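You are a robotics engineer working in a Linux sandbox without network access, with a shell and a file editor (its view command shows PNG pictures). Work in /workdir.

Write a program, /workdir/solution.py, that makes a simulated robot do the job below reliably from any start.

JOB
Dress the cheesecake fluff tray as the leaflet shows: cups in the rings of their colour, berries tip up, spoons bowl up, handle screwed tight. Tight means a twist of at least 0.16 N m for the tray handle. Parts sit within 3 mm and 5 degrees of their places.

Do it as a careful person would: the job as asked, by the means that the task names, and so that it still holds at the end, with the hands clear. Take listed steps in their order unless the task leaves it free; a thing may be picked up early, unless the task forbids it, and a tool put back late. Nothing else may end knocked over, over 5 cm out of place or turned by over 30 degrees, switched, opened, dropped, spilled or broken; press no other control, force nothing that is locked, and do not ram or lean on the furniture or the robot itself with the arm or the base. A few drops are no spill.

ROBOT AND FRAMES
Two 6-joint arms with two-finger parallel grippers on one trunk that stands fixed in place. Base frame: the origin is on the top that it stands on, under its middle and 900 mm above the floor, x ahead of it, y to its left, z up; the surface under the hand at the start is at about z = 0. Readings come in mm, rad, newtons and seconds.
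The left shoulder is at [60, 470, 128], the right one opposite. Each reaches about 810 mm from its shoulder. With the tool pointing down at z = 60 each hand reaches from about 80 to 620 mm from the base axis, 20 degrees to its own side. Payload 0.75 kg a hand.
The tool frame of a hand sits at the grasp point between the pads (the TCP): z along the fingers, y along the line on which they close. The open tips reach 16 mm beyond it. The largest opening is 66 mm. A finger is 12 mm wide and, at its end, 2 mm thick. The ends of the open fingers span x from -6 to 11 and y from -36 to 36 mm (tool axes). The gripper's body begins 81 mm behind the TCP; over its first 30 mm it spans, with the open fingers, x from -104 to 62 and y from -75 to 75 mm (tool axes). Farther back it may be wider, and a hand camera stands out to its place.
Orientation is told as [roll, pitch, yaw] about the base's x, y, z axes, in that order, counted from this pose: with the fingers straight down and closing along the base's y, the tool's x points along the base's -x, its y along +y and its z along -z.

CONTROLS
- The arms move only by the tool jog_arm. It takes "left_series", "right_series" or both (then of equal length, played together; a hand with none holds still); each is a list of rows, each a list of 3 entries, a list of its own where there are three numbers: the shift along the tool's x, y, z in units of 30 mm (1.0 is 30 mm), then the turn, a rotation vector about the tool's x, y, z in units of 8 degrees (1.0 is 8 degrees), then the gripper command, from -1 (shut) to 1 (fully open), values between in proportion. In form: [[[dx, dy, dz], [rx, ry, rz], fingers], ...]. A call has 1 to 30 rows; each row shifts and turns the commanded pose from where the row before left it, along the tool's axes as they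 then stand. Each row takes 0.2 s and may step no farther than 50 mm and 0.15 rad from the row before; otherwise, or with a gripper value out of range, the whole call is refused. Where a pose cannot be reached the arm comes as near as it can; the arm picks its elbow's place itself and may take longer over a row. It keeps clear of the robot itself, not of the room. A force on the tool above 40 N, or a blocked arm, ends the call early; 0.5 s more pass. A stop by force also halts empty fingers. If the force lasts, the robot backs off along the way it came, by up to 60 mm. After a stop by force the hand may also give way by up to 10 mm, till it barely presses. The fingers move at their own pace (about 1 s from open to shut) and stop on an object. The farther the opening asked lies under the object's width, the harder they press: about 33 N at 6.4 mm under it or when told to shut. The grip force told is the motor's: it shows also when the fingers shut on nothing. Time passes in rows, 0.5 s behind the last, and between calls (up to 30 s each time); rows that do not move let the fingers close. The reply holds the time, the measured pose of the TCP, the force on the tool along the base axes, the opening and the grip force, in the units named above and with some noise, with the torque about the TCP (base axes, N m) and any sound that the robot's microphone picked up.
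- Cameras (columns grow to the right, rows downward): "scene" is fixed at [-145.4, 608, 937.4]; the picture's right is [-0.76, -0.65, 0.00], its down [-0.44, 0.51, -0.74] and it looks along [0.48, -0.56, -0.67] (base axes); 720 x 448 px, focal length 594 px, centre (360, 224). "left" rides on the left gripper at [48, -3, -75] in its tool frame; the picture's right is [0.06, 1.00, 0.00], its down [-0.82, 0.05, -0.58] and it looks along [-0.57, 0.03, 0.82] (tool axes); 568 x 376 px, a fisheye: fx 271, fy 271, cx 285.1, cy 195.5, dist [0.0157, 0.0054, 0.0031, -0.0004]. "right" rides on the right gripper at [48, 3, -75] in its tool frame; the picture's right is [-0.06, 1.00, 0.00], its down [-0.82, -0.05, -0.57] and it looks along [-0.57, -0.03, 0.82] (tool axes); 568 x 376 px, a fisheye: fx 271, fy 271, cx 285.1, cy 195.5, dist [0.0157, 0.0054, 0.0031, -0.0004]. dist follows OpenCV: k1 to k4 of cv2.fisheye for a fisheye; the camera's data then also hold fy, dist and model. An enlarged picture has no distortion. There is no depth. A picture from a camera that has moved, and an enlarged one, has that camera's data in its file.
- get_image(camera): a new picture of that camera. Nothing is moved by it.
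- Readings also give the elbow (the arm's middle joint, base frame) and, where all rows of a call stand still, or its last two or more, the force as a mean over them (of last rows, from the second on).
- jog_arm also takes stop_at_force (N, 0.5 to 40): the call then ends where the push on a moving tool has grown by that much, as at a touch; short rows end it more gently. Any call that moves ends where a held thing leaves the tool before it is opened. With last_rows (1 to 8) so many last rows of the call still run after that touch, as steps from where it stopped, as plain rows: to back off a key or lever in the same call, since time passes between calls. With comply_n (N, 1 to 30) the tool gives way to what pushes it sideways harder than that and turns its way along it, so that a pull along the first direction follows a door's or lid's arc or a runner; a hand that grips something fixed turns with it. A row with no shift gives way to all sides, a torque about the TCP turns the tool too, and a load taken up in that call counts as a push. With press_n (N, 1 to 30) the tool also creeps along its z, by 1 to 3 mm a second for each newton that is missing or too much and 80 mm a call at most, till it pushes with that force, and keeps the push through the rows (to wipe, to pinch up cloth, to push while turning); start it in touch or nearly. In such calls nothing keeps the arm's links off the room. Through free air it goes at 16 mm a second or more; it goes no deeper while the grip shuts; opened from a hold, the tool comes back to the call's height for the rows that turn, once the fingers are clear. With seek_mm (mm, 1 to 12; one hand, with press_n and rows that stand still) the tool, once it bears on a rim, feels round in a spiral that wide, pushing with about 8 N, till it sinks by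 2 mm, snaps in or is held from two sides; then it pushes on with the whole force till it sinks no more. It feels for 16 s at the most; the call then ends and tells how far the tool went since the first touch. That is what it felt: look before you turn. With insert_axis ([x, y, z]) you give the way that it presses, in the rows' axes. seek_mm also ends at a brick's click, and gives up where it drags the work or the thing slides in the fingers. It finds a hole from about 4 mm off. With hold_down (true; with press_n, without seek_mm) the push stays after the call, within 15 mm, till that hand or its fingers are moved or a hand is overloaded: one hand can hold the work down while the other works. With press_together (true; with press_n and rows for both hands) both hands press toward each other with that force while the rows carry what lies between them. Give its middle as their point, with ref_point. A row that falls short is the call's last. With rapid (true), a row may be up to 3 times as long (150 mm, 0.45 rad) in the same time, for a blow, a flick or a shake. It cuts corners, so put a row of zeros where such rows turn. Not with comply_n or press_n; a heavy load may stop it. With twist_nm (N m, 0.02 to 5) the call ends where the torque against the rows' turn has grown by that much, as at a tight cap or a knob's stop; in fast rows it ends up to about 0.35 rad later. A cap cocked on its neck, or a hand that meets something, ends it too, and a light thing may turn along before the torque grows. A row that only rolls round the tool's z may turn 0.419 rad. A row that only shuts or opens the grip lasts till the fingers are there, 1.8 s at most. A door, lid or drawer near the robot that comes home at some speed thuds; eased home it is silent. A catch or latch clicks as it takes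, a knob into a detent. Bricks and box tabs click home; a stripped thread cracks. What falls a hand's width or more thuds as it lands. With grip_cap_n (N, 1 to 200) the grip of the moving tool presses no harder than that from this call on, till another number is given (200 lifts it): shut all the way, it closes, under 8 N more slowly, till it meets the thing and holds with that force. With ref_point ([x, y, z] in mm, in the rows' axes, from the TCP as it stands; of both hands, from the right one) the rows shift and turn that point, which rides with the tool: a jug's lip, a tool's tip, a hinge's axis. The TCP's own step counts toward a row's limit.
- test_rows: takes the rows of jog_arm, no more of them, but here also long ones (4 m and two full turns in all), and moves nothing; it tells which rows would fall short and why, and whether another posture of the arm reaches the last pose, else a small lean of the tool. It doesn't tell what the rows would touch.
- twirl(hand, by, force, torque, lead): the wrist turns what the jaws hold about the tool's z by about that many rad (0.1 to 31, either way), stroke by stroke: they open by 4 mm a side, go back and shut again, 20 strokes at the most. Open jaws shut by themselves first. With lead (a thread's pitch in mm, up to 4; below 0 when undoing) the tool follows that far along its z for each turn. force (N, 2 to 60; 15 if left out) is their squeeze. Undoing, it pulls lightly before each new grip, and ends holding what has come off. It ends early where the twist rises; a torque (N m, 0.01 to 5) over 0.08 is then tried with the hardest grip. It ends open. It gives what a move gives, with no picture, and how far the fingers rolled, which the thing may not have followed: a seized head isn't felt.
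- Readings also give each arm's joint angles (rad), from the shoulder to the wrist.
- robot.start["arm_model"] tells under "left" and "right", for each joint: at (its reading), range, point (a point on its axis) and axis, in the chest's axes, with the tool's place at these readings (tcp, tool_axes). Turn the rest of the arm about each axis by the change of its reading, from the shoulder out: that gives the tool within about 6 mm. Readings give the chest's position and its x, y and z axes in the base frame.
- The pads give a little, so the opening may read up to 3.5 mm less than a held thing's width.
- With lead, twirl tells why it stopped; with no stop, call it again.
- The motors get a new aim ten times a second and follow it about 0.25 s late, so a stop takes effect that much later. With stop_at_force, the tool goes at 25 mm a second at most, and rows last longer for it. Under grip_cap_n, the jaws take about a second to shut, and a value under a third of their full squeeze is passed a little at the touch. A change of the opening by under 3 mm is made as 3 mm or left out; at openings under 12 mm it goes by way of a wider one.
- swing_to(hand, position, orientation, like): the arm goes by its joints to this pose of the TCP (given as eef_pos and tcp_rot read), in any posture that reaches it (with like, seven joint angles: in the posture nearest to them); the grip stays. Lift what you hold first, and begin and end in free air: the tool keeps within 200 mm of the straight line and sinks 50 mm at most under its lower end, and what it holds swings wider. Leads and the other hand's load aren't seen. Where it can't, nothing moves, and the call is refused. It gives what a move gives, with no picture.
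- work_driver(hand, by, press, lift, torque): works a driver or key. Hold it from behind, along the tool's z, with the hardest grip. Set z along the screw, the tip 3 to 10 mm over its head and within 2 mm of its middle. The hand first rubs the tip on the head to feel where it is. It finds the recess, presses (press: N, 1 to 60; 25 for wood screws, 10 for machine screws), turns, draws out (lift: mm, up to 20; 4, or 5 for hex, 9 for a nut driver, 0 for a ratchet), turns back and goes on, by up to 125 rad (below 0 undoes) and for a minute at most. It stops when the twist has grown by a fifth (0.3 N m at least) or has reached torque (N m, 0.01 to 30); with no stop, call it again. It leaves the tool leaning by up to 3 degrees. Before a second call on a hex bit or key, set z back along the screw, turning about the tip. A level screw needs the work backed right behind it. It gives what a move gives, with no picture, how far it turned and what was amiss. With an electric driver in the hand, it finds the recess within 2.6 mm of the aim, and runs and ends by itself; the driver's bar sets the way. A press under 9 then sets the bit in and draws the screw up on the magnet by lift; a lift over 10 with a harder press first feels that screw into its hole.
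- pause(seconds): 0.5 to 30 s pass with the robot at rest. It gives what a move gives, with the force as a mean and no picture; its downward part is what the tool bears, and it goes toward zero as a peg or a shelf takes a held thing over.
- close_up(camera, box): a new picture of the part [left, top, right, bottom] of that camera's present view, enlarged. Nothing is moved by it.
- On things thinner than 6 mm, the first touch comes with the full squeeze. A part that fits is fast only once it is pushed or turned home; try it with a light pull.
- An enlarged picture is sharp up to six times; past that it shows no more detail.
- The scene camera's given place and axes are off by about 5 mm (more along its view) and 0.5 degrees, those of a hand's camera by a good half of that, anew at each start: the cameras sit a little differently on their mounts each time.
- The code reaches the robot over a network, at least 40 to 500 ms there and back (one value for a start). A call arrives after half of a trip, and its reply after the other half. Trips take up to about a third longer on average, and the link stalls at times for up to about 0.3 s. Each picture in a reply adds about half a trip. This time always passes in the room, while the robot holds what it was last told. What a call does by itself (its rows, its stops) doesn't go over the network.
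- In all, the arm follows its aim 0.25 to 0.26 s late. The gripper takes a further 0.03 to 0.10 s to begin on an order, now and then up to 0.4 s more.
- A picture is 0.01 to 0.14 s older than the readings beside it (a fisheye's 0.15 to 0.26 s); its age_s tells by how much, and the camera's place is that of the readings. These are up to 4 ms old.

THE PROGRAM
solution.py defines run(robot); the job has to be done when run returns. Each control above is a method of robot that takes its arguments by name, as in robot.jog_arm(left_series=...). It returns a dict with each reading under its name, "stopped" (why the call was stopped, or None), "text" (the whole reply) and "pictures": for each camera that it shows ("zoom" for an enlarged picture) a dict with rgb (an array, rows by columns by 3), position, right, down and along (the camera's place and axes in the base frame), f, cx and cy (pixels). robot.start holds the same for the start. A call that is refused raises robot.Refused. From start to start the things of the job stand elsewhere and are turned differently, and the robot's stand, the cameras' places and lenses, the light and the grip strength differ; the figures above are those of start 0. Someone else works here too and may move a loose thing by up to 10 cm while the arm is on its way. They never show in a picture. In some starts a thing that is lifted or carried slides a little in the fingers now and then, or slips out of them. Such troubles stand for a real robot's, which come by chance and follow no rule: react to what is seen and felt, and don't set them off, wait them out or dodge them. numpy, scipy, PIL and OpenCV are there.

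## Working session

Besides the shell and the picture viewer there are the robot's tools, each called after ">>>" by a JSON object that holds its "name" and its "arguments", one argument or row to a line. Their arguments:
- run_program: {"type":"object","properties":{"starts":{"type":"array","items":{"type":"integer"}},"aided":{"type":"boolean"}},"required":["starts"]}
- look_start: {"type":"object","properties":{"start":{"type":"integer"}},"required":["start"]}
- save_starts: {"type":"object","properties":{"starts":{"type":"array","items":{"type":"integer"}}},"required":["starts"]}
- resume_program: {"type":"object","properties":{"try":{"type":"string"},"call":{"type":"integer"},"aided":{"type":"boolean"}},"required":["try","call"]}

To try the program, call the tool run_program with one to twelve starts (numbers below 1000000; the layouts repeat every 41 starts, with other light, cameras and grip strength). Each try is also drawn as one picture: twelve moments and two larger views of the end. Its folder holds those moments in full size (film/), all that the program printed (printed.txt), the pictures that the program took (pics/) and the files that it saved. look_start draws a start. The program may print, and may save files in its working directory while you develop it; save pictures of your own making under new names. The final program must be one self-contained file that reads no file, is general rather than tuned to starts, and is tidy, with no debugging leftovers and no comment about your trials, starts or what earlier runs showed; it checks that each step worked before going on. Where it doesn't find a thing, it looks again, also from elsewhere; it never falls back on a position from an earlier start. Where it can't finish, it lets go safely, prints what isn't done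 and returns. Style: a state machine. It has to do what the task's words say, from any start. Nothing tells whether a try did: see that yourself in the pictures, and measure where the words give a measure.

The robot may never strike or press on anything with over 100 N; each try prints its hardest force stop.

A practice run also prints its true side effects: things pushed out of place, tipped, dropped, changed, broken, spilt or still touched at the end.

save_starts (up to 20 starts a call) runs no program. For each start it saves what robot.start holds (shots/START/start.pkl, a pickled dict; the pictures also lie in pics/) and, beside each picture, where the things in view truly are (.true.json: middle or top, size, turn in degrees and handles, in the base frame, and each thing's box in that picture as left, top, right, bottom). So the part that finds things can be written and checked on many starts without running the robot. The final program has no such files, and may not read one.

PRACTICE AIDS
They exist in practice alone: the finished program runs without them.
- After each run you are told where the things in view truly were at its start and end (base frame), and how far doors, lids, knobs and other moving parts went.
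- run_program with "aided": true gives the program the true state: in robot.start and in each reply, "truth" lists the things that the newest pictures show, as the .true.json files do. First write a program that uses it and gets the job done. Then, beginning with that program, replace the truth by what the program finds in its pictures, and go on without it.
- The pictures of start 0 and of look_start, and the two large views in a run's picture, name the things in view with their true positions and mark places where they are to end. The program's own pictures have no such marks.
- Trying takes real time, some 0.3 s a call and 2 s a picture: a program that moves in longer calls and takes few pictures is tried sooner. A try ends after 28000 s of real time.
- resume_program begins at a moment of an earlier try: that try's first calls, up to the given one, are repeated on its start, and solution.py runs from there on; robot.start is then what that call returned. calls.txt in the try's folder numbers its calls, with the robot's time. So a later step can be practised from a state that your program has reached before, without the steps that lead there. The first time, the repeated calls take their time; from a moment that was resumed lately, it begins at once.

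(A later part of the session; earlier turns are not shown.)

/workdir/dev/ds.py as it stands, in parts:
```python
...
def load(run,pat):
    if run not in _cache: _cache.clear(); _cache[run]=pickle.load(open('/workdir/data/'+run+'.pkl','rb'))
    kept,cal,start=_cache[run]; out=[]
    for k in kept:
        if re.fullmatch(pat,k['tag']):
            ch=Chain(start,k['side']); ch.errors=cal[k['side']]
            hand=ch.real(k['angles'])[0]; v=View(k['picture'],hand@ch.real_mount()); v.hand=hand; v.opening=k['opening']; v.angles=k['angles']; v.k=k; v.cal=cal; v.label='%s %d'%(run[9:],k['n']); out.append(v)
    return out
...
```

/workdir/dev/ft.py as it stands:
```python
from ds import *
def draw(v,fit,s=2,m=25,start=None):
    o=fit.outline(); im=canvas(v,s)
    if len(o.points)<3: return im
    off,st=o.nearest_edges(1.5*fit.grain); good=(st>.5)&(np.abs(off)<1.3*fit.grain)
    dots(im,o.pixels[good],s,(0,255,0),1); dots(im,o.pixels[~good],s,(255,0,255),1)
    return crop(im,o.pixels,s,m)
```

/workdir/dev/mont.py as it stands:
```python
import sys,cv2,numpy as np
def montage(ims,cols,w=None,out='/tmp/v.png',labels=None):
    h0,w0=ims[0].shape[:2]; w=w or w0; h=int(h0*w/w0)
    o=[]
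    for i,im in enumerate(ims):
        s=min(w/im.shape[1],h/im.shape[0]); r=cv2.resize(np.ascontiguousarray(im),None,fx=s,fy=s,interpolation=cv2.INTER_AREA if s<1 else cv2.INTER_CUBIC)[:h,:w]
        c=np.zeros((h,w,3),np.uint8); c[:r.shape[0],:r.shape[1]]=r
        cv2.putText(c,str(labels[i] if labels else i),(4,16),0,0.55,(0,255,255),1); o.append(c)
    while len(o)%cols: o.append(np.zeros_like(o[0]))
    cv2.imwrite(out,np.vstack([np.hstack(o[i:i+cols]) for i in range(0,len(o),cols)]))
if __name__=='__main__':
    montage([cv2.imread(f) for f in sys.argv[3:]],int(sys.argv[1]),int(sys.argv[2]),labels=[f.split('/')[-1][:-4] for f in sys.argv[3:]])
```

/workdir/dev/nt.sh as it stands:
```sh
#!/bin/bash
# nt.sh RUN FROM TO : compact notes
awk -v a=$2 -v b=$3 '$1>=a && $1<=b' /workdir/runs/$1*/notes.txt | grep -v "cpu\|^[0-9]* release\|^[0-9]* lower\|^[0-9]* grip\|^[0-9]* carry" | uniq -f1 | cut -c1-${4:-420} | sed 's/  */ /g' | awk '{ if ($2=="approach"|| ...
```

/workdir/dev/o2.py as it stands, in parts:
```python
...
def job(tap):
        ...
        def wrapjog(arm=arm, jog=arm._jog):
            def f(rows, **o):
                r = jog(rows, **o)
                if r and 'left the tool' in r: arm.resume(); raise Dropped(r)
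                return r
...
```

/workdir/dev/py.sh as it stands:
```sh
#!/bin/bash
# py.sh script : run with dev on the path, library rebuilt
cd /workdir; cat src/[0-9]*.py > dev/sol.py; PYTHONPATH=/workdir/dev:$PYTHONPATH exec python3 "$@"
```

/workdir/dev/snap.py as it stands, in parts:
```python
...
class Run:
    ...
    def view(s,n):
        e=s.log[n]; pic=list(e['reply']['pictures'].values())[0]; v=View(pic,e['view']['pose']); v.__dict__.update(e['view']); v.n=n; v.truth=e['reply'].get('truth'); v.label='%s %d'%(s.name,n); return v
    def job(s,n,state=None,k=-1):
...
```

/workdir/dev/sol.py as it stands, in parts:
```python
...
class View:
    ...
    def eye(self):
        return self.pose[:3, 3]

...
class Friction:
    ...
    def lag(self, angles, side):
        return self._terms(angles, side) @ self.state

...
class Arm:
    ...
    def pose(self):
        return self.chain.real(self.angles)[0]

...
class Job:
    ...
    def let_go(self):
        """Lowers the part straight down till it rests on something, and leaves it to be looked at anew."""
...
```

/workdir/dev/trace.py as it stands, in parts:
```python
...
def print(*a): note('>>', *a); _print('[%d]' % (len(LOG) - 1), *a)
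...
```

```bash
cd /workdir && cat > /tmp/a.py <<'EOF'
from snap import *
np.set_printoptions(precision=3)
for name,n in (('023_start2',184),('023_start6',1109)):
    r=Run(name); j=r.job(n,'let_go',0); a=j.part.arm
    print(a.angles,a.command,a.pose[:3,3],np.degrees(np.arccos(-a.pose[2,2])))
    def jog(rows,**k): print(np.array([np.r_[x[0],x[1]] for x in rows])[:3]); raise SystemExit
    a._jog=jog
    try: j.let_go()
    except SystemExit: pass
    print(a.friction.state[:6], a.friction.lag(a.angles,np.zeros(6)))
    print(np.linalg.norm(j.held[:3,:3].T@j.held[:3,:3]-np.eye(3)))
EOF
bash dev/py.sh /tmp/a.py; cat src/50_room.py
```

```text
[ 0.504 -0.504  2.634 -0.508  0.039  0.353] [ 0.42  -0.369  2.772 -2.805  0.578  2.933] [346.521 312.637 146.586] 55.70189816188435
[[ 0.709  0.792 -0.142 -0.936  1.251  0.889]
 [ 0.689 -0.353 -0.196  0.349  1.163  0.68 ]
 [-0.07  -1.071 -0.281  1.121  0.29   0.587]]
[-0.316  0.014 -4.212  0.009  0.009 -0.001] [ 0.001 -0.002 -0.002 -0.05   0.     0.047]
8.914345393443489e-16
[ 1.053 -0.264  2.531 -1.246  0.13   1.307] [0.72  0.523 1.392 0.015 1.974 0.057] [ 255.347 -170.868  107.649] 48.311653977724525
[[-0.311 -0.417  0.24   0.819 -0.987  0.945]
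 [-0.329 -0.389  0.164  0.707 -1.103  0.78 ]
 [-0.352 -0.323  0.082  0.55  -1.198  0.616]]
[ 0.758  1.438 -7.185 -0.007  0.014 -0.001] [ 0.002  0.005 -0.003 -0.043 -0.006  0.052]
1.0191780704388959e-15
# ---------------------------------------------------------------- keeping clear

BACK_WALL, SIDE_WALL = 545.0, 640.0    # the room left to the arms: ahead of the robot and to either side
WAY_MARGIN = 11.0                      # clearance kept on the way, mm
IDLE_HAND = np.array([[0, 0, -20, 55], [0, 0, -90, 90], [-90, 0, -114, 45], [0, 0, -170, 55]], float)


def hand_spheres(opening):
    """Spheres (x, y, z, radius) that cover the gripper, tool frame."""
    spheres = []
    for depth in (0, 5, 11, 18, 26, 35, 45, 55, 66, 78):
        xs = np.linspace(-0.8 - 0.4 * min(depth, 68), 9.2 + 0.26 * min(depth, 68), 2 + depth // 15)
        ys = opening / 2 + np.linspace(0.1 * depth, 1.7 + 0.48 * depth, 2 + depth // 25)
        spheres += [(x, side * y, 15.3 - depth, 0.3) for x in xs for y in ys for side in (-1, 1)]
    spheres += [(x, y, -82, 11) for x in (-10, 10) for y in range(-68, 69, 17)]
    spheres += [(50, 0, -84, 14), (32, 0, -92, 14), (0, 0, -125, 42), (0, 0, -160, 42), (0, 0, -200, 42)]
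    spheres += [(x, 0, -114, 32) for x in (-45, -75, -102)]
    return np.array(spheres, float)


def arm_spheres(chain, angles):
    """Spheres that cover the arm from above its shoulder to its wrist."""
    joints = chain.real(angles)[2]
    shares = np.linspace(0, 1, 8)[:, None]
    centres = np.vstack([joints[1] + (0.5 + shares / 2) * (joints[2] - joints[1]),
                         joints[2] + shares * (joints[4] - joints[2])])
    return np.c_[centres, np.full(len(centres), 42.0)]


def carried(pose, spheres):
    return np.c_[apply(pose, spheres[:, :3]), spheres[:, 3]]


def hand_at(point, azimuth, tilt):
    """The tool pose that has the fingertips at a point."""
    rotation = hand_rotation(azimuth, tilt)
    return frame(point - rotation @ PINCH, rotation)


def between(start, goal, stride):
    change = difference(goal, start)
    steps = int(max(np.linalg.norm(change[:3]), 150 * np.linalg.norm(change[3:])) / stride) + 1
    return [nudge(start, change * share) for share in np.linspace(0, 1, steps + 1)]


def overlap(discs, spheres, gap):
    """Which discs (x, y, radius) come within a gap of the box that holds the spheres in plan."""
    low, high = (spheres[:, :2] - spheres[:, 3:]).min(0), (spheres[:, :2] + spheres[:, 3:]).max(0)
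    return np.all((discs[:, :2] + discs[:, 2:] + gap > low) & (discs[:, :2] - discs[:, 2:] - gap < high), 1)


class Room:
    """What an arm has to keep clear of: a floor, the walls, upright posts (x, y, radius, top) and spheres."""

    def __init__(self, floor, posts=(), spheres=()):
        self.floor = floor
        self.posts = np.reshape(posts, (-1, 4)).astype(float)
        self.spheres = np.reshape(spheres, (-1, 4)).astype(float)

    def clearance(self, spheres):
        """The least gap between these spheres and the room, up to a little over the margin."""
        centres, radii = spheres[:, :3], spheres[:, 3]
        x, y, z = centres.T
        gap = min(WAY_MARGIN + 2, (z - radii).min() - self.floor, SIDE_WALL - (np.abs(y) + radii).max(),
                  BACK_WALL + (0.25 * (z - BOARD) - x - radii).min())
        low = z - radii < self.posts[:, 3].max(initial=0) + gap
        if low.any():
            x, y, z, radius = spheres[low].T[..., None]
            near = (self.posts[:, 3] + gap > (z - radius).min()) & overlap(self.posts[:, :3], spheres[low], gap)
            px, py, girth, top = self.posts[near].T
            beside, above = np.hypot(x - px, y - py) - girth, z - top
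            apart = np.where((beside > 0) & (above > 0), np.hypot(beside, above), np.maximum(beside, above))
            gap = (apart - radius).min(initial=gap)
        near = self.spheres[overlap(self.spheres[:, [0, 1, 3]], spheres, gap)]
        return float((cdist(centres, near[:, :3]) - radii[:, None] - near[:, 3]).min(initial=gap))

    def along(self, poses, spheres):
        """The least clearance of spheres that ride with the tool through these poses."""
        return min(self.clearance(carried(pose, spheres)) for pose in poses)

    def admits(self, arm, path):
        """Whether there is a path of joint angles and the arm's links are clear all along it."""
        return path is not None and all(self.clearance(arm_spheres(arm.chain, angles)) > 0 for angles in path)

    def route(self, arm, goal, spheres):
        """Poses by which the hand, with these spheres, gets from where it is to the goal; None if there are none."""
        start = arm.pose
        ends = [(pose[:3, 3], self.along([pose], spheres) - 1.0) for pose in (start, goal)]
        if ends[1][1] < -1 or not self.admits(arm, arm.reach(goal)):
            return None

        def clear(pose):
            need = min([WAY_MARGIN] + [gap + 0.15 * np.linalg.norm(pose[:3, 3] - end) for end, gap in ends])
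            return self.along([pose], spheres) >= need

        def passable(*poses):
            return all(clear(step) for stride in (45.0, 10.0)
                       for a, b in zip(poses, poses[1:]) for step in between(a, b, stride))

        def gates(end):
            """Poses above an end, some drawn in toward the shoulder or pushed out, that lead straight to it."""
            inward = unit((arm.chain.shoulder - end[:3, 3]) * [1, 1, 0])
            poses = [shifted(end, rise * UP + back * inward)
                     for rise in (0, 12, 25, 40, 55, 70, 90, 115, 145, 180) for back in (0, 30, 70, -40)]
            return [end] + [pose for pose in poses[1:] if arm.chain.strain(pose) < 0.995 and passable(end, pose)]

        def ways():
            yield [start, goal]
            sideways = np.cross(UP, unit((goal - start)[:3, 3] * [1, 1, 0]))
            options = []
            for first, last, detour in product(gates(start), gates(goal), (0, 50, -50, 120, -120)):
                legs = np.linalg.norm(np.diff([pose[:3, 3] for pose in (start, first, last, goal)], axis=0), axis=1)
                options.append((legs @ [1.5, 1, 1.5] + 1.5 * abs(detour), first, detour, last))
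            for _, first, detour, last in sorted(options, key=lambda option: option[0]):
                middle = shifted(nudge(first, difference(last, first) / 2), detour * sideways)
                yield [first] + [middle] * (detour != 0) + [last]

        for way in islice((way for way in ways() if passable(*way)), 150):
            poses = [pose for pose in way if pose is not start and pose is not goal] + [goal]
            if self.admits(arm, arm.trace(poses)):
                return poses
        return None

    def postures(self, arm, choices, opening, way_in):
        """Of (penalty, tool pose, ...) choices, those that the arm can take by their way in, the best first."""
        spheres, rated = hand_spheres(opening), []
        for choice in choices:
            penalty, pose = choice[:2]
            askew = abs(wrap(bearing(facing(pose)) - bearing(pose[:3, 3] - arm.chain.shoulder)))
            if askew < 1.9 and arm.chain.strain(pose) < 0.99 and self.along([pose], spheres) > 2:
                way = way_in(pose)
                gap = self.along([step for a, b in zip(way, way[1:]) for step in between(a, b, 13.0)], spheres)
                strain = max(0.0, max(arm.chain.strain(step) for step in way) - 0.94)
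                if gap > 2:
                    rated.append((min(gap, 9) - 100 * strain - 1.5 * askew - penalty, way, choice))
        for _, way, choice in sorted(rated, key=lambda entry: -entry[0]):
            if self.admits(arm, arm.reach(*way)):
                yield choice


def vantage(arm, point, azimuth, slant, distance):
    """The tool pose whose camera sees a point, clear of the fingers, from this far and this slant off the vertical."""
    rotation = hand_rotation(azimuth, slant - np.radians(12))
    way = heading(azimuth) * np.sin(slant) - UP * np.cos(slant)
    return frame(point - distance * way - rotation @ arm.chain.mount[:3, 3], rotation)
```

```bash
cd /workdir && awk '$1>=1100 && $1<=1109' runs/023_start6/notes.txt | cut -c1-200 | uniq | head -14; cat > /tmp/a.py <<'EOF'
from snap import *
np.set_printoptions(precision=2)
r=Run('023_start6')
for n in range(1101,1110):
    e=r.log[n]; print(n,e['name'],[ (k,len(v)) for k,v in e['args'].items() if 'series' in k], np.array(e['reply'].get('right_joint angles',0)), e['reply'].get('stopped'), e['reply']['text'][:100] if 'short' in e['reply']['text'] else '')
print(r.log[0]['reply']['arm_model']['right']['range'])
lo=9
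for name in ('023_start5','023_start7','023_start8','023_start10'):
    r=Run(name)
    for s in ('left','right'):
        J=np.array([e['reply'][s+'_joint angles'] for e in r.log if s+'_joint angles' in e['reply']]); print(name,s,J.min(0),J.max(0))
EOF
bash dev/py.sh /tmp/a.py
```

```text
1100    examine [ 259.4 -161.6   80.7] 20 -> (array([ 257.3, -165.7,   78.1]), 103, -128)
1100    cpu 6.76
1100    believed [ 257.3 -165.7   78.1] true ([257.0, -170.0, 77.0], -5.0, 101)
1100 approach berry [275.2 -19.3 103.3] @2393
1100    believed [279.5  -6.4  94.5] true None
1100 approach berry [243.1 -53.4 111.2] @2393
1100    believed [237.8 -44.9  98.5] true ([238.0, -51.0, 100.0], -11.0, 43)
1100 approach berry [261.8 -30.4  94.9] @2393
1100    believed [269.4 -44.6  95.4] true None
1100 approach berry [261.8 -30.4  94.9] @2393
1100    believed [269.4 -44.6  95.4] true None
1100 approach berry [275.2 -19.3 103.3] @2394
1100    believed [279.5  -6.4  94.5] true None
1100 approach berry [243.1 -53.4 111.2] @2394
1101 jog_arm [('right_series', 3)] [ 0.79 -0.13  0.    1.89  0.25  1.25 -1.07] None 
1102 jog_arm [('right_series', 13)] [ 1.06 -0.36  0.    2.45 -0.5   0.25  0.56] None 
1103 close_up [] 0 None 
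1104 jog_arm [('right_series', 8)] [ 1.06 -0.21  0.    2.57 -2.16  0.15  2.23] None 
1105 jog_arm [('right_series', 2)] [ 1.06 -0.21  0.    2.57 -2.2   0.15  2.27] None 
1106 jog_arm [('right_series', 2)] [ 1.06 -0.21  0.    2.57 -2.21  0.15  2.28] None 
1107 jog_arm [('right_series', 3)] [ 1.06 -0.21  0.    2.57 -2.21  0.15  2.28] None 
1108 jog_arm [('right_series', 4)] [ 1.06 -0.26  0.    2.54 -1.53  0.13  1.59] None 
1109 jog_arm [('right_series', 18)] [ 1.05 -0.26  0.    2.53 -1.24  0.13  1.3 ] None time: 2015.8
left_eef_pos: [304.4, 368.4, 321.1]
left_tcp_rot: [-0.023, -0.021, -0.437]
left_contact
[[-3.05433, 3.05433], [-1.81514, 1.22173], [0.0, 0.0], [0.03491, 3.10669], [-3.05433, 3.05433], [-1.8326, 2.19911], [-3.05433, 3.05433]]
023_start5 left [ 0.37 -0.89  0.    0.49 -0.42  0.45 -1.57] [1.27 0.6  0.   2.65 1.03 2.07 1.08]
023_start5 right [-0.2  -0.91  0.    0.77 -2.15  0.24 -2.29] [1.33 0.59 0.   2.57 0.95 2.09 2.33]
023_start7 left [ 0.2  -1.    0.    0.66 -0.55  0.48 -1.72] [1.2  0.56 0.   2.7  1.19 2.12 1.11]
023_start7 right [-0.11 -0.77  0.    0.4  -1.27  0.29 -2.34] [1.33 0.79 0.   2.5  0.94 2.07 2.06]
023_start8 left [ 0.   -0.87  0.    0.68 -0.55  0.52 -1.05] [1.19 0.58 0.   2.64 0.51 2.15 1.18]
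023_start8 right [-0.25 -0.91  0.    0.81 -2.07  0.26 -2.3 ] [1.37 0.59 0.   2.69 1.02 2.14 2.56]
023_start10 left [-0.   -0.83  0.    0.69 -0.7   0.18 -1.12] [1.32 0.61 0.   2.64 0.66 2.06 1.24]
023_start10 right [-0.21 -0.91  0.    0.61 -0.84  0.23 -2.3 ] [1.41 0.64 0.   2.58 0.97 2.08 2.05]
```

```bash
cd /workdir && cat > /tmp/a.py <<'EOF'
from snap import *
import re
np.set_printoptions(precision=2)
r=Run('023_start6')
t=r.log[1109]['reply']['text']; print(t[t.find('chest axes'):][:700]); print({k:v for k,v in r.log[1109]['reply'].items() if k not in('text','pictures','truth') and 'left' not in k and 'chest' not in k})
for name in ('023_start2','023_start5','023_start6','023_start7','023_start8','023_start10'):
    r=Run(name)
    for n,e in enumerate(r.log):
        t=e['reply'].get('text','')
        if e['name']=='jog_arm':
            ex=[l for l in t.split('\n') if l and not re.match(r'(left_|right_|time|chest|picture)',l)]
            ex=[l for l in ex if 'left the tool' not in l]
            if ex: print(name,n,str(ex)[:170])
EOF
bash dev/py.sh /tmp/a.py 2>&1 | head -50
```

```text
chest axes: [[1.0, 0.0, 0.0], [0.0, 1.0, 0.0], [0.0, 0.0, 1.0]]
{'stopped': None, 'time': 2015.8, 'right_eef_pos': [257.4, -172.4, 107.7], 'right_tcp_rot': [-0.052, -0.84, 0.958], 'right_contact_force': [0.6, -0.4, -2.5], 'right_wrist_torque': [-0.09, -0.07, -0.08], 'right_width': 25.8, 'right_grip_force': 5.8, 'right_joint angles': [1.052, -0.264, 0.0, 2.531, -1.241, 0.129, 1.3], 'right_elbow': [49.9, -487.9, 433.0], 'right hand out of reach, approached as far as the arm can': "row 1 (row 1: the arm can't take that pose from this posture; short by 7.0 mm and 0.105 rad)", "right joints allow a turn about the tool's z of": [1.745, -4.363]}
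023_start2 1 ["left joints allow a turn about the tool's z of: [2.967, -2.967]"]
023_start2 2 ["right joints allow a turn about the tool's z of: [2.618, -3.316]"]
023_start2 4 ["right joints allow a turn about the tool's z of: [1.92, -4.014]"]
023_start2 6 ["right joints allow a turn about the tool's z of: [3.491, -2.443]"]
023_start2 8 ["right joints allow a turn about the tool's z of: [2.793, -3.142]"]
023_start2 10 ["right joints allow a turn about the tool's z of: [3.84, -2.094]"]
023_start2 12 ["right joints allow a turn about the tool's z of: [2.094, -3.84]"]
023_start2 14 ["right joints allow a turn about the tool's z of: [2.793, -3.316]"]
023_start2 16 ["right joints allow a turn about the tool's z of: [4.363, -1.571]"]
023_start2 18 ["right joints allow a turn about the tool's z of: [5.236, -0.698]"]
023_start2 20 ["right joints allow a turn about the tool's z of: [4.014, -1.92]"]
023_start2 22 ["right joints allow a turn about the tool's z of: [2.793, -3.142]"]
023_start2 24 ["right joints allow a turn about the tool's z of: [2.967, -2.967]"]
023_start2 25 ["left joints allow a turn about the tool's z of: [4.014, -1.92]"]
023_start2 27 ["left joints allow a turn about the tool's z of: [2.443, -3.665]"]
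023_start2 29 ["left joints allow a turn about the tool's z of: [3.142, -2.967]"]
023_start2 31 ["left joints allow a turn about the tool's z of: [2.094, -4.014]"]
023_start2 33 ["left joints allow a turn about the tool's z of: [3.84, -2.094]"]
023_start2 35 ["left joints allow a turn about the tool's z of: [3.142, -2.793]"]
023_start2 37 ["left joints allow a turn about the tool's z of: [1.92, -4.189]"]
023_start2 39 ["left joints allow a turn about the tool's z of: [3.142, -2.967]"]
023_start2 41 ["left joints allow a turn about the tool's z of: [3.665, -2.269]"]
023_start2 43 ["left joints allow a turn about the tool's z of: [3.316, -2.618]"]
023_start2 45 ["left joints allow a turn about the tool's z of: [3.316, -2.618]"]
023_start2 47 ["right joints allow a turn about the tool's z of: [2.094, -3.84]"]
023_start2 49 ["right joints allow a turn about the tool's z of: [2.443, -3.491]"]
023_start2 51 ["right joints allow a turn about the tool's z of: [2.269, -3.665]"]
023_start2 53 ["right joints allow a turn about the tool's z of: [2.967, -2.967]"]
023_start2 55 ["right joints allow a turn about the tool's z of: [3.84, -2.094]"]
023_start2 57 ["right joints allow a turn about the tool's z of: [2.967, -2.967]"]
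023_start2 58 ["left joints allow a turn about the tool's z of: [2.967, -2.967]"]
023_start2 60 ["left joints allow a turn about the tool's z of: [2.967, -2.967]"]
023_start2 61 ["left joints allow a turn about the tool's z of: [2.967, -2.967]"]
023_start2 62 ["left joints allow a turn about the tool's z of: [2.967, -2.967]"]
023_start2 63 ["left joints allow a turn about the tool's z of: [2.967, -2.967]"]
023_start2 64 ["left joints allow a turn about the tool's z of: [2.967, -2.967]"]
023_start2 65 ["left joints allow a turn about the tool's z of: [3.142, -2.967]"]
023_start2 67 ["left joints allow a turn about the tool's z of: [3.142, -2.967]"]
023_start2 68 ["left joints allow a turn about the tool's z of: [3.142, -2.967]"]
023_start2 70 ["left joints allow a turn about the tool's z of: [3.142, -2.967]"]
023_start2 71 ["left joints allow a turn about the tool's z of: [3.142, -2.967]"]
023_start2 72 ["left joints allow a turn about the tool's z of: [3.142, -2.967]"]
023_start2 73 ["left joints allow a turn about the tool's z of: [3.142, -2.793]"]
023_start2 74 ["left joints allow a turn about the tool's z of: [3.142, -2.967]"]
023_start2 75 ["left joints allow a turn about the tool's z of: [3.142, -2.967]"]
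023_start2 76 ["left joints allow a turn about the tool's z of: [3.142, -2.967]"]
023_start2 78 ["left joints allow a turn about the tool's z of: [2.967, -3.142]"]
023_start2 80 ["left joints allow a turn about the tool's z of: [2.967, -2.967]"]
```

```bash
cd /workdir && cat > /tmp/a.py <<'EOF'
from snap import *
import re,glob
np.set_printoptions(precision=2)
for d in sorted(glob.glob('/workdir/runs/02[123]_*')):
    name=os.path.basename(d)
    if not os.path.exists(d+'/log.pkl'): continue
    log=pickle.load(open(d+'/log.pkl','rb'))[0]
    for n,e in enumerate(log):
        for k,v in e['reply'].items():
            if ' ' in k and 'joint' not in k and 'chest' not in k: 
                s='left' if 'left_series' in e['args'] else 'right'
                print(name,n,k[:30],str(v)[:120],np.array(e['reply'][s+'_joint angles']))
            if k in('sound','sounds','heard'): print(name,n,k,v)
EOF
bash dev/py.sh /tmp/a.py 2>&1 | cut -c1-250 | head -40
```

```text
Traceback (most recent call last):
  File "/tmp/a.py", line 12, in <module>
    print(name,n,k[:30],str(v)[:120],np.array(e['reply'][s+'_joint angles']))
                                              ~~~~~~~~~~^^^^^^^^^^^^^^^^^^^
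KeyError: 'right_joint angles'
```

```bash
cd /workdir && sed -i "s/np.array(e\['reply'\]\[s+'_joint angles'\])/np.array(e['reply'].get(s+'_joint angles',0))/; s/if ' ' in k and/if e['name']=='jog_arm' and ' ' in k and/" /tmp/a.py && bash dev/py.sh /tmp/a.py 2>&1 | cut -c1-250 | head -40
```

```text
021_start0 63 left_mean force [2.77, -2.91, 3.14] [ 0.95 -0.36  0.    2.41  0.07  0.55 -0.27]
021_start0 63 right_mean force [1.94, 0.67, -1.04] [ 0.95 -0.36  0.    2.41  0.07  0.55 -0.27]
021_start0 70 left_mean force [0.25, -0.75, 3.21] [ 1.12  0.6   0.    1.1   0.02  0.9  -0.21]
021_start0 70 right_mean force [1.62, 0.29, 0.14] [ 1.12  0.6   0.    1.1   0.02  0.9  -0.21]
021_start0 76 left_mean force [0.39, -0.26, 6.92] [ 0.55 -0.36  0.    2.42 -0.08  0.55 -0.03]
021_start0 76 right_mean force [2.28, 0.37, 1.34] [ 0.55 -0.36  0.    2.42 -0.08  0.55 -0.03]
021_start0 84 left_mean force [-0.99, 1.72, 2.0] [ 0.97  0.62  0.    1.09  0.13  0.93 -0.4 ]
021_start0 84 right_mean force [0.91, 0.4, 0.66] [ 0.97  0.62  0.    1.09  0.13  0.93 -0.4 ]
021_start0 87 left_mean force [1.84, -2.8, -0.44] [ 0.95  0.5   0.    1.09  0.12  1.02 -0.39]
021_start0 87 right_mean force [0.48, 0.22, 0.12] [ 0.95  0.5   0.    1.09  0.12  1.02 -0.39]
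021_start0 95 left_mean force [-0.7, 0.52, -0.12] [ 0.62 -0.42  0.    1.8  -0.02  1.76 -0.87]
021_start0 95 right_mean force [0.3, -0.06, -0.06] [ 0.62 -0.42  0.    1.8  -0.02  1.76 -0.87]
021_start0 103 left_mean force [-0.62, 0.52, -0.45] [ 0.61 -0.42  0.    1.8  -0.02  1.76 -0.87]
021_start0 103 right_mean force [0.02, -0.23, 0.13] [ 0.61 -0.42  0.    1.8  -0.02  1.76 -0.87]
021_start0 111 left_mean force [-0.89, 0.61, -0.36] [ 0.61 -0.42  0.    1.8  -0.02  1.76 -0.87]
021_start0 111 right_mean force [-0.12, -0.19, 0.13] [ 0.61 -0.42  0.    1.8  -0.02  1.76 -0.87]
021_start0 119 left_mean force [-0.54, 0.44, -0.15] [ 0.61 -0.43  0.    1.81 -0.02  1.76 -0.86]
021_start0 119 right_mean force [0.16, 0.13, 0.03] [ 0.61 -0.43  0.    1.81 -0.02  1.76 -0.86]
021_start0 127 left_mean force [-0.61, 0.32, -0.22] [ 0.62 -0.43  0.    1.8  -0.02  1.76 -0.86]
021_start0 127 right_mean force [-0.06, 0.07, -0.03] [ 0.62 -0.43  0.    1.8  -0.02  1.76 -0.86]
021_start0 132 left_mean force [0.82, -0.25, 6.22] [ 0.62  0.07  0.    1.95  0.03  0.58 -0.21]
021_start0 132 right_mean force [0.12, 0.14, -0.01] [ 0.62  0.07  0.    1.95  0.03  0.58 -0.21]
021_start0 141 left_mean force [1.81, -2.02, 4.42] [ 0.95  0.36  0.    1.51 -0.12  0.73  0.05]
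021_start0 141 right_mean force [0.07, 0.14, 0.01] [ 0.95  0.36  0.    1.51 -0.12  0.73  0.05]
021_start0 147 left_mean force [0.66, -0.6, 7.17] [ 0.81 -0.15  0.    2.21 -0.18  0.53  0.14]
021_start0 147 right_mean force [-0.15, 0.16, 0.06] [ 0.81 -0.15  0.    2.21 -0.18  0.53  0.14]
021_start0 156 left_mean force [0.02, -1.21, 3.89] [ 1.15  0.14  0.    1.83  0.04  0.63 -0.21]
021_start0 156 right_mean force [-0.1, 0.07, -0.07] [ 1.15  0.14  0.    1.83  0.04  0.63 -0.21]
021_start0 164 left_mean force [-4.62, 2.24, -0.31] [ 0.45 -0.08  0.    2.14 -0.15  0.56  0.1 ]
021_start0 164 right_mean force [0.02, -0.06, -0.02] [ 0.45 -0.08  0.    2.14 -0.15  0.56  0.1 ]
021_start0 172 left_mean force [1.23, -1.12, 4.72] [ 0.93  0.15  0.    1.82  0.22  0.69 -0.54]
021_start0 172 right_mean force [0.18, -0.07, -0.03] [ 0.93  0.15  0.    1.82  0.22  0.69 -0.54]
021_start0 176 left_mean force [-4.17, 1.22, -4.6] [ 0.41 -0.3   0.    1.57 -0.    1.82  0.01]
021_start0 176 right_mean force [1.45, 0.56, 1.99] [ 0.41 -0.3   0.    1.57 -0.    1.82  0.01]
021_start0 180 left_mean force [-2.16, 0.73, -2.37] [-0.14  0.16  0.    1.89  0.85  1.33 -2.02]
021_start0 180 right_mean force [1.45, -1.37, 3.8] [-0.14  0.16  0.    1.89  0.85  1.33 -2.02]
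021_start0 189 left_mean force [-1.06, 0.23, -0.51] [ 0.9   0.55  0.    1.22  0.71  0.77 -1.03]
021_start0 189 right_mean force [-1.91, -1.74, -0.59] [ 0.9   0.55  0.    1.22  0.71  0.77 -1.03]
021_start0 195 left_mean force [-0.54, 0.22, -0.31] [-0.04  0.14  0.    1.93  0.9   1.23 -1.94]
021_start0 195 right_mean force [-0.22, -1.31, 3.02] [-0.04  0.14  0.    1.93  0.9   1.23 -1.94]
```

```bash
cd /workdir && sed -i "s/and 'chest' not in k/and 'chest' not in k and 'mean force' not in k/" /tmp/a.py && bash dev/py.sh /tmp/a.py 2>&1 | cut -c1-220 | head -20
```

```text
022_start3 361 stopped in row 16 (right hand) the held thing left the tool; the commanded pose is now the measured one [ 0.79  0.09  0.    1.76  0.57  0.65 -0.8 ]
022_start4 440 stopped in row 5 (right hand) the held thing left the tool; the commanded pose is now the measured one [ 0.9   0.09  0.    1.76  0.65  1.   -1.29]
022_start4 463 heard thud
023_start2 108 stopped in row 8 (left hand) the held thing left the tool; the commanded pose is now the measured one [ 0.99 -0.41  0.    2.27 -0.18  0.73  0.41]
023_start2 184 left hand out of reach, approa row 15 (row 15: the arm can't take that pose from this posture; short by 13.0 mm and 0.07 rad) [ 0.5  -0.5   0.    2.63 -0.49  0.04  0.33]
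023_start5 482 heard thud
023_start5 676 stopped in row 5 (right hand) the held thing left the tool; the commanded pose is now the measured one [ 0.89 -0.57  0.    2.01 -0.09  1.25  0.1 ]
023_start5 699 stopped in row 1 (right hand) the held thing left the tool; the commanded pose is now the measured one [ 1.15 -0.04  0.    1.99 -0.19  1.35 -0.57]
023_start6 1109 right hand out of reach, appro row 1 (row 1: the arm can't take that pose from this posture; short by 7.0 mm and 0.105 rad) [ 1.05 -0.26  0.    2.53 -1.24  0.13  1.3 ]
023_start7 561 stopped in row 7 (right hand) the held thing left the tool; the commanded pose is now the measured one [ 0.73 -0.13  0.    1.94  0.25  0.74 -0.39]
023_start7 936 stopped in row 5 (right hand) the held thing left the tool; the commanded pose is now the measured one [ 0.87 -0.72  0.    2.23 -0.11  1.22  0.25]
023_start8 413 heard thud
```

```bash
cd /workdir && bash dev/nt.sh 023_start10 436 790 | cut -c1-520
```

```text
 | width 1.5 33.2 tilt 47.8 |438f1 .69/.83 [.9 0 .1 .1 .5 0. ] |439f9 .65/.46 [.1 -.1 .6 -.2 .3 .1] |440f1 .78/.27 [-.2 -.8 -.1 0. 0. 0. ] |442f1 .70/.84 [.1 0. 0 0. .2 0 ] |443f9 .62/.57 [0. -.3 .5 -.3 .3 .2] |444f1 .75/.55 [-.2 -1.1 .1 0. 0 0. ] | miss [0. .2 0 .9 -.4 -.4] [3.1, .2, 8.3]
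457 check  |459f9 .53/.79 [-.1 -.4 .3 -.2 .2 -.1] |460f1 .81/.86 [.1 -.2 -.3 0. 0 0. ] |460f1 .78/.72 [-.8 .1 0. 0. 1.4 0. ] | judge sp [271. -100.] .78 [-.5 -1.5 0 ] 2.4 true (272, -100, 134, 0) | b [27.7 -97.5 133.8] true ([272, -100, 134], -90, 0)
460 approach berry [279.4 -333. 64. ] @938 |463f1 .82/1.00 [.5 -.6 .1 -.2 -.1 0 ] | b [280. -333.7 8.2] true None | width 27.0 5.6 tilt 37.91 |469f1 .94/.85 [.3 -.1 -.4 0 0 0 ] |470f10 .49/.26 [-.4 -.3 .9 -.5 .1 -.2] |472f1 .95/.85 [.1 0 .1 0 0 0 ] |473f10 .50/.28 [-.5 0. .8 -.5 .4 -.1] | miss [-.4 -.8 0 -.5 -.5 -.4] [1.5, 2.5, 3.8]
480 check  |482f10 .49/.22 [0 -.8 1.7 -.3 .2 -.1] |482f1 .89/.70 [-2.8 -4.9 -.4 -.1 0 0. ] | >> The berry sits 5.3 mm and .2 degrees off. | judge be [323. 70.] .89 [-2.7 -4.6 -.2] .2 true None | b [32.6 65.6 149.4] true None
482 approach berry [32.6 65.6 133.3] @982 |486f10 .48/.30 [.7 .6 1.2 0. .8 -.4] |487f1 .93/.73 [-.6 2.3 -.1 0. 0. 0 ] | b [32.7 68.6 15.5] true None | >> In grip: the fingers did not close on the berry.
493 recover 
495 search [32.7 68.6 134.4]  | candidates .90(325,69,155|146) .44(438,210,174|81) .41(478,208,118|83) .00(206,-41,-1|0) | examine [317.8 65.8 141.9] 146 -> (array([32.6, 68.2, 15.1]), 17, 72) | b [32.6 68.2 15.1] true None
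522 approach berry [319.1 63.6 134.6] @1078 |525f1 .91/1.00 [-.8 -.8 -.1 -.1 0. 0. ] | b [319.8 67.4 149.9] true None | width 27.4 5.4 tilt 26.96 |535f1 .92/.89 [.9 -.2 1.2 0. 0. 0. ] |536f10 .52/.22 [-.9 -.2 .9 -.5 .1 -.2] |538f1 .94/.89 [.1 0 0. 0. 0. 0. ] |539f10 .50/.24 [-.3 -.3 .9 -.5 .4 -.1] | miss [0 .1 .5 -.2 0. -.5] [-3.9, -8.3, .8]
545 check  |547f10 .55/.12 [-.7 -.6 .7 -.3 -.3 0. ] |547f1 .92/.70 [-1.7 .4 .1 -.2 .2 0. ] | judge be [323. 70.] .92 [-1.5 .5 .1] .2 true None | b [323.3 7.3 149.6] true None
547 approach berry [279.8 -271.2 64. ] @1112 |550f1 .93/1.00 [.4 .1 .2 0 0 0 ] | b [28.2 -271.1 8.3] true None | width 25.1 3.9 tilt 38.02 |556f1 .89/.80 [.5 -.8 -1.3 0 0 0 ] |557f10 .53/.23 [-.7 -.3 1. -.3 .2 -.1] |560f1 .91/.79 [0. 0 -.2 0 0 0 ] |561f10 .52/.26 [-.8 0. 1. -.3 .1 .2] | miss [.4 -1. -2. .1 .4 -.3] [1.3, 2.4, 3.9]
566 check  |568f10 .50/.19 [-.6 -.1 .6 -.3 0. .1] |568f1 .96/.72 [-1.7 -1.6 -.2 0. -.1 0 ] | judge be [392. 30.] .96 [-1.7 -1.5 -.1] .1 true None | b [392.4 30. 149.7] true None
568 approach berry [342. -333.7 64. ] @1148 |571f1 .88/1.00 [0. -.9 -.2 0. .1 0 ] | b [342. -334.6 79.9] true ([345, -334, 81], 50, 0) | width 25.5 4.1 tilt 38.32 | >> In carry: TEST drop at [254.6 3.2 19.7].
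578 recover 
580 search [268.6 -28.2 19.7]  | candidates .91(249,22,143|67) .84(388,16,133|42) .23(212,113,46|41) .00(266,77,35|0) | examine [247.3 37.4 149.2] 68 -> (array([247.2, 38.6, 148.7]), 65, 101) | b [247.2 38.6 148.7] true ([250, 39, 147], 15, 77)
606 approach berry [249.9 24.2 142. ] @1238 |610f1 .77/1.00 [-1.1 .6 -.3 -1.4 -.4 1.3] | b [246. 39.2 148.4] true ([250, 39, 147], 15, 77) | width 24.3 5.4 tilt 16.0 | let_go
624 search [335.4 279.2 63.9]  | candidates .95(339,270,72|19) .45(473,309,97|41) .44(242,415,161|41) .40(448,300,136|81) | examine [341.6 275.2 88. ] 19 -> (array([34.1, 275.5, 83.7]), 30, 114) | b [34.1 275.5 83.7] true ([342, 275, 81], 63, 44)
636 approach berry [28.1 -209.5 64. ] @1303 |640f1 .94/1.00 [.7 -1. .1 .1 0. 0. ] | b [28.9 -21.5 8.2] true None | width 25.5 4.8 tilt 38.51 |646f1 .78/.53 [.3 -.2 -.2 0 0 0 ] |647f10 .51/.24 [-1.1 .7 .3 -.8 0 0 ] |649f1 .69/.40 [.1 -.1 -.5 0 0 0 ] |650f10 .48/.21 [-1. -1.8 1. .1 .4 .6] | miss [.2 .5 .9 -.5 -.3 -.4] [-.1, 2.4, 1.7]
655 check  |657f10 .55/.21 [-.8 .9 -.4 -.3 -.1 -.4] |657f1 .94/.72 [-.8 -1.5 -.1 .2 .1 0. ] | judge be [254. 31.] .94 [-.7 -1.5 0 ] .2 true None | b [253.9 3.6 149.6] true None
657 approach berry [341.5 -271.7 64. ] @1338 |660f1 .86/1.00 [.6 -.4 .1 -.2 0 0. ] | b [342.1 -272.1 8.2] true ([345, -272, 81], -20, 0) | width 27.0 4.0 tilt 38.57 |668f1 .91/.83 [.5 -.2 0 0. 0 0. ] |669f10 .56/.20 [-.6 .6 .3 -.1 -.1 0. ] |671f1 .70/.35 [0. 0. 0 0 0 0.] |672f10 .52/.21 [-1.1 -1.2 .4 .2 0 -.3] | miss [.6 .7 -.1 .4 -.1 -.6] [1.8, 1.5, 3.3]
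682 check  |684f10 .63/.19 [-.5 .5 .6 0 -.2 0. ] |684f1 .92/.67 [-1.7 -3.3 -.3 0 -.2 0. ] | judge be [392. -50.] .92 [-1.7 -3.2 -.2] .2 true (394, -51, 150, 0) | b [392.1 -50. 149.7] true ([394, -51, 150], -11, 0)
684 approach berry [341.8 -209.6 64. ] @1379 |687f1 .87/1.00 [.1 0 .1 0 0. 0. ] | b [341.9 -209.6 8.2] true ([345, -211, 81], -90, 0) | width 25.1 5.2 tilt 38.1 |693f1 .78/.59 [.6 .2 -.1 0. 0. 0 ] |694f10 .56/.22 [.3 -.7 0. .1 .1 0 ] |696f1 .69/.35 [0 0 0 0. 0 0.] |697f10 .59/.20 [0. -.5 0. -.1 0 .1] | miss [.4 0. -.1 -.1 0 .4] [-.2, -.3, 2.7]
703 check  |705f10 .58/.22 [.2 -.4 -.4 .3 .1 .1] |705f1 .86/.72 [-1.5 -1.3 0. -.1 -.1 0. ] | judge be [254. -49.] .86 [-1.5 -1.2 0. ] .1 true (255, -51, 150, 0) | b [253.6 -49.4 149.6] true ([255, -51, 150], -21, 0)
705 approach berry [343.4 268.2 69.7] @1415 |709f1 .92/1.00 [-.6 .2 0 2.6 2.5 -.5] | b [339.6 275.6 83.8] true ([342, 275, 81], 63, 44) | width 27.4 6.2 tilt 3.89 | let_go
722 search [332.9 28.7 64.3]  | candidates .96(341,273,63|21) .64(246,433,163|40) .45(473,309,97|41) .43(442,314,177|101) | examine [338.5 278.2 78.6] 21 -> (array([339.8, 277.6, 8.8]), 0, -158) | b [339.8 277.6 8.8] true ([341, 276, 81], 93, 0)
734 approach berry [339.8 277.6 64.6] @1474 |737f1 .85/1.00 [.3 -1.5 .5 .1 .1 0 ] | b [340. 276.1 81.3] true ([341, 276, 81], 93, 0) | width 28.1 6.6 tilt 38.18 |745f1 .87/.94 [-.6 0 1.8 0 0 0 ] |746f10 .47/.24 [-1.6 -2.2 -.8 .5 0. .3] |748f1 .84/.96 [.2 -.1 -.1 0 0. 0 ] |749f10 .46/.28 [-1.5 -2.3 0 1.1 0. .3] | miss [-.1 .2 2.2 -.5 -.5 -.2] [1.6, -.7, 4.9]
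760 check  |762f10 .46/.16 [-.9 -2.4 -1.8 .1 .2 .4] |762f1 .88/.70 [.1 -3.4 .4 .2 0. 0 ] | judge be [323. -90.] .88 [.1 -3.3 .3] .2 true (326, -93, 150, 0) | b [322.7 -89.7 149.7] true ([326, -93, 150], 35, 0)
762 inspect  |764f14 .71/.32 [.3 -.1 -.2 .1 .1 .1] |766f14 .65/.39 [-.2 -.5 -.5 0 0. .1] |768f14 .68/.32 [.2 .2 -.3 .3 .1 .2] |777f14 .75/.30 [-.4 .3 0 -.1 .1 .1] |779f14 .70/.38 [-.6 .3 0 -.1 0. 0. ] |781f14 .74/.32 [-.5 .2 .1 -.1 0. 0. ] | judge cu [392. 30.] .62 [-1.8 .5 -.9] 1.8 true (393, 31, 107, 0) | judge cu [323. 70.] .54 [-.9 1.6 -.3] 1.1 true (325, 71, 107, 0) | judge cu [254. 31.] .65 [-.7 0 -1. ] .6 true (255, 30, 107, 0) | judge cu [254. -49.] .61 [.2 -.3 -1.2] 1.8 true (256, -51, 107, 0) | judge cu [
787 approach berry [251.3 30. 133.2] @1587
```

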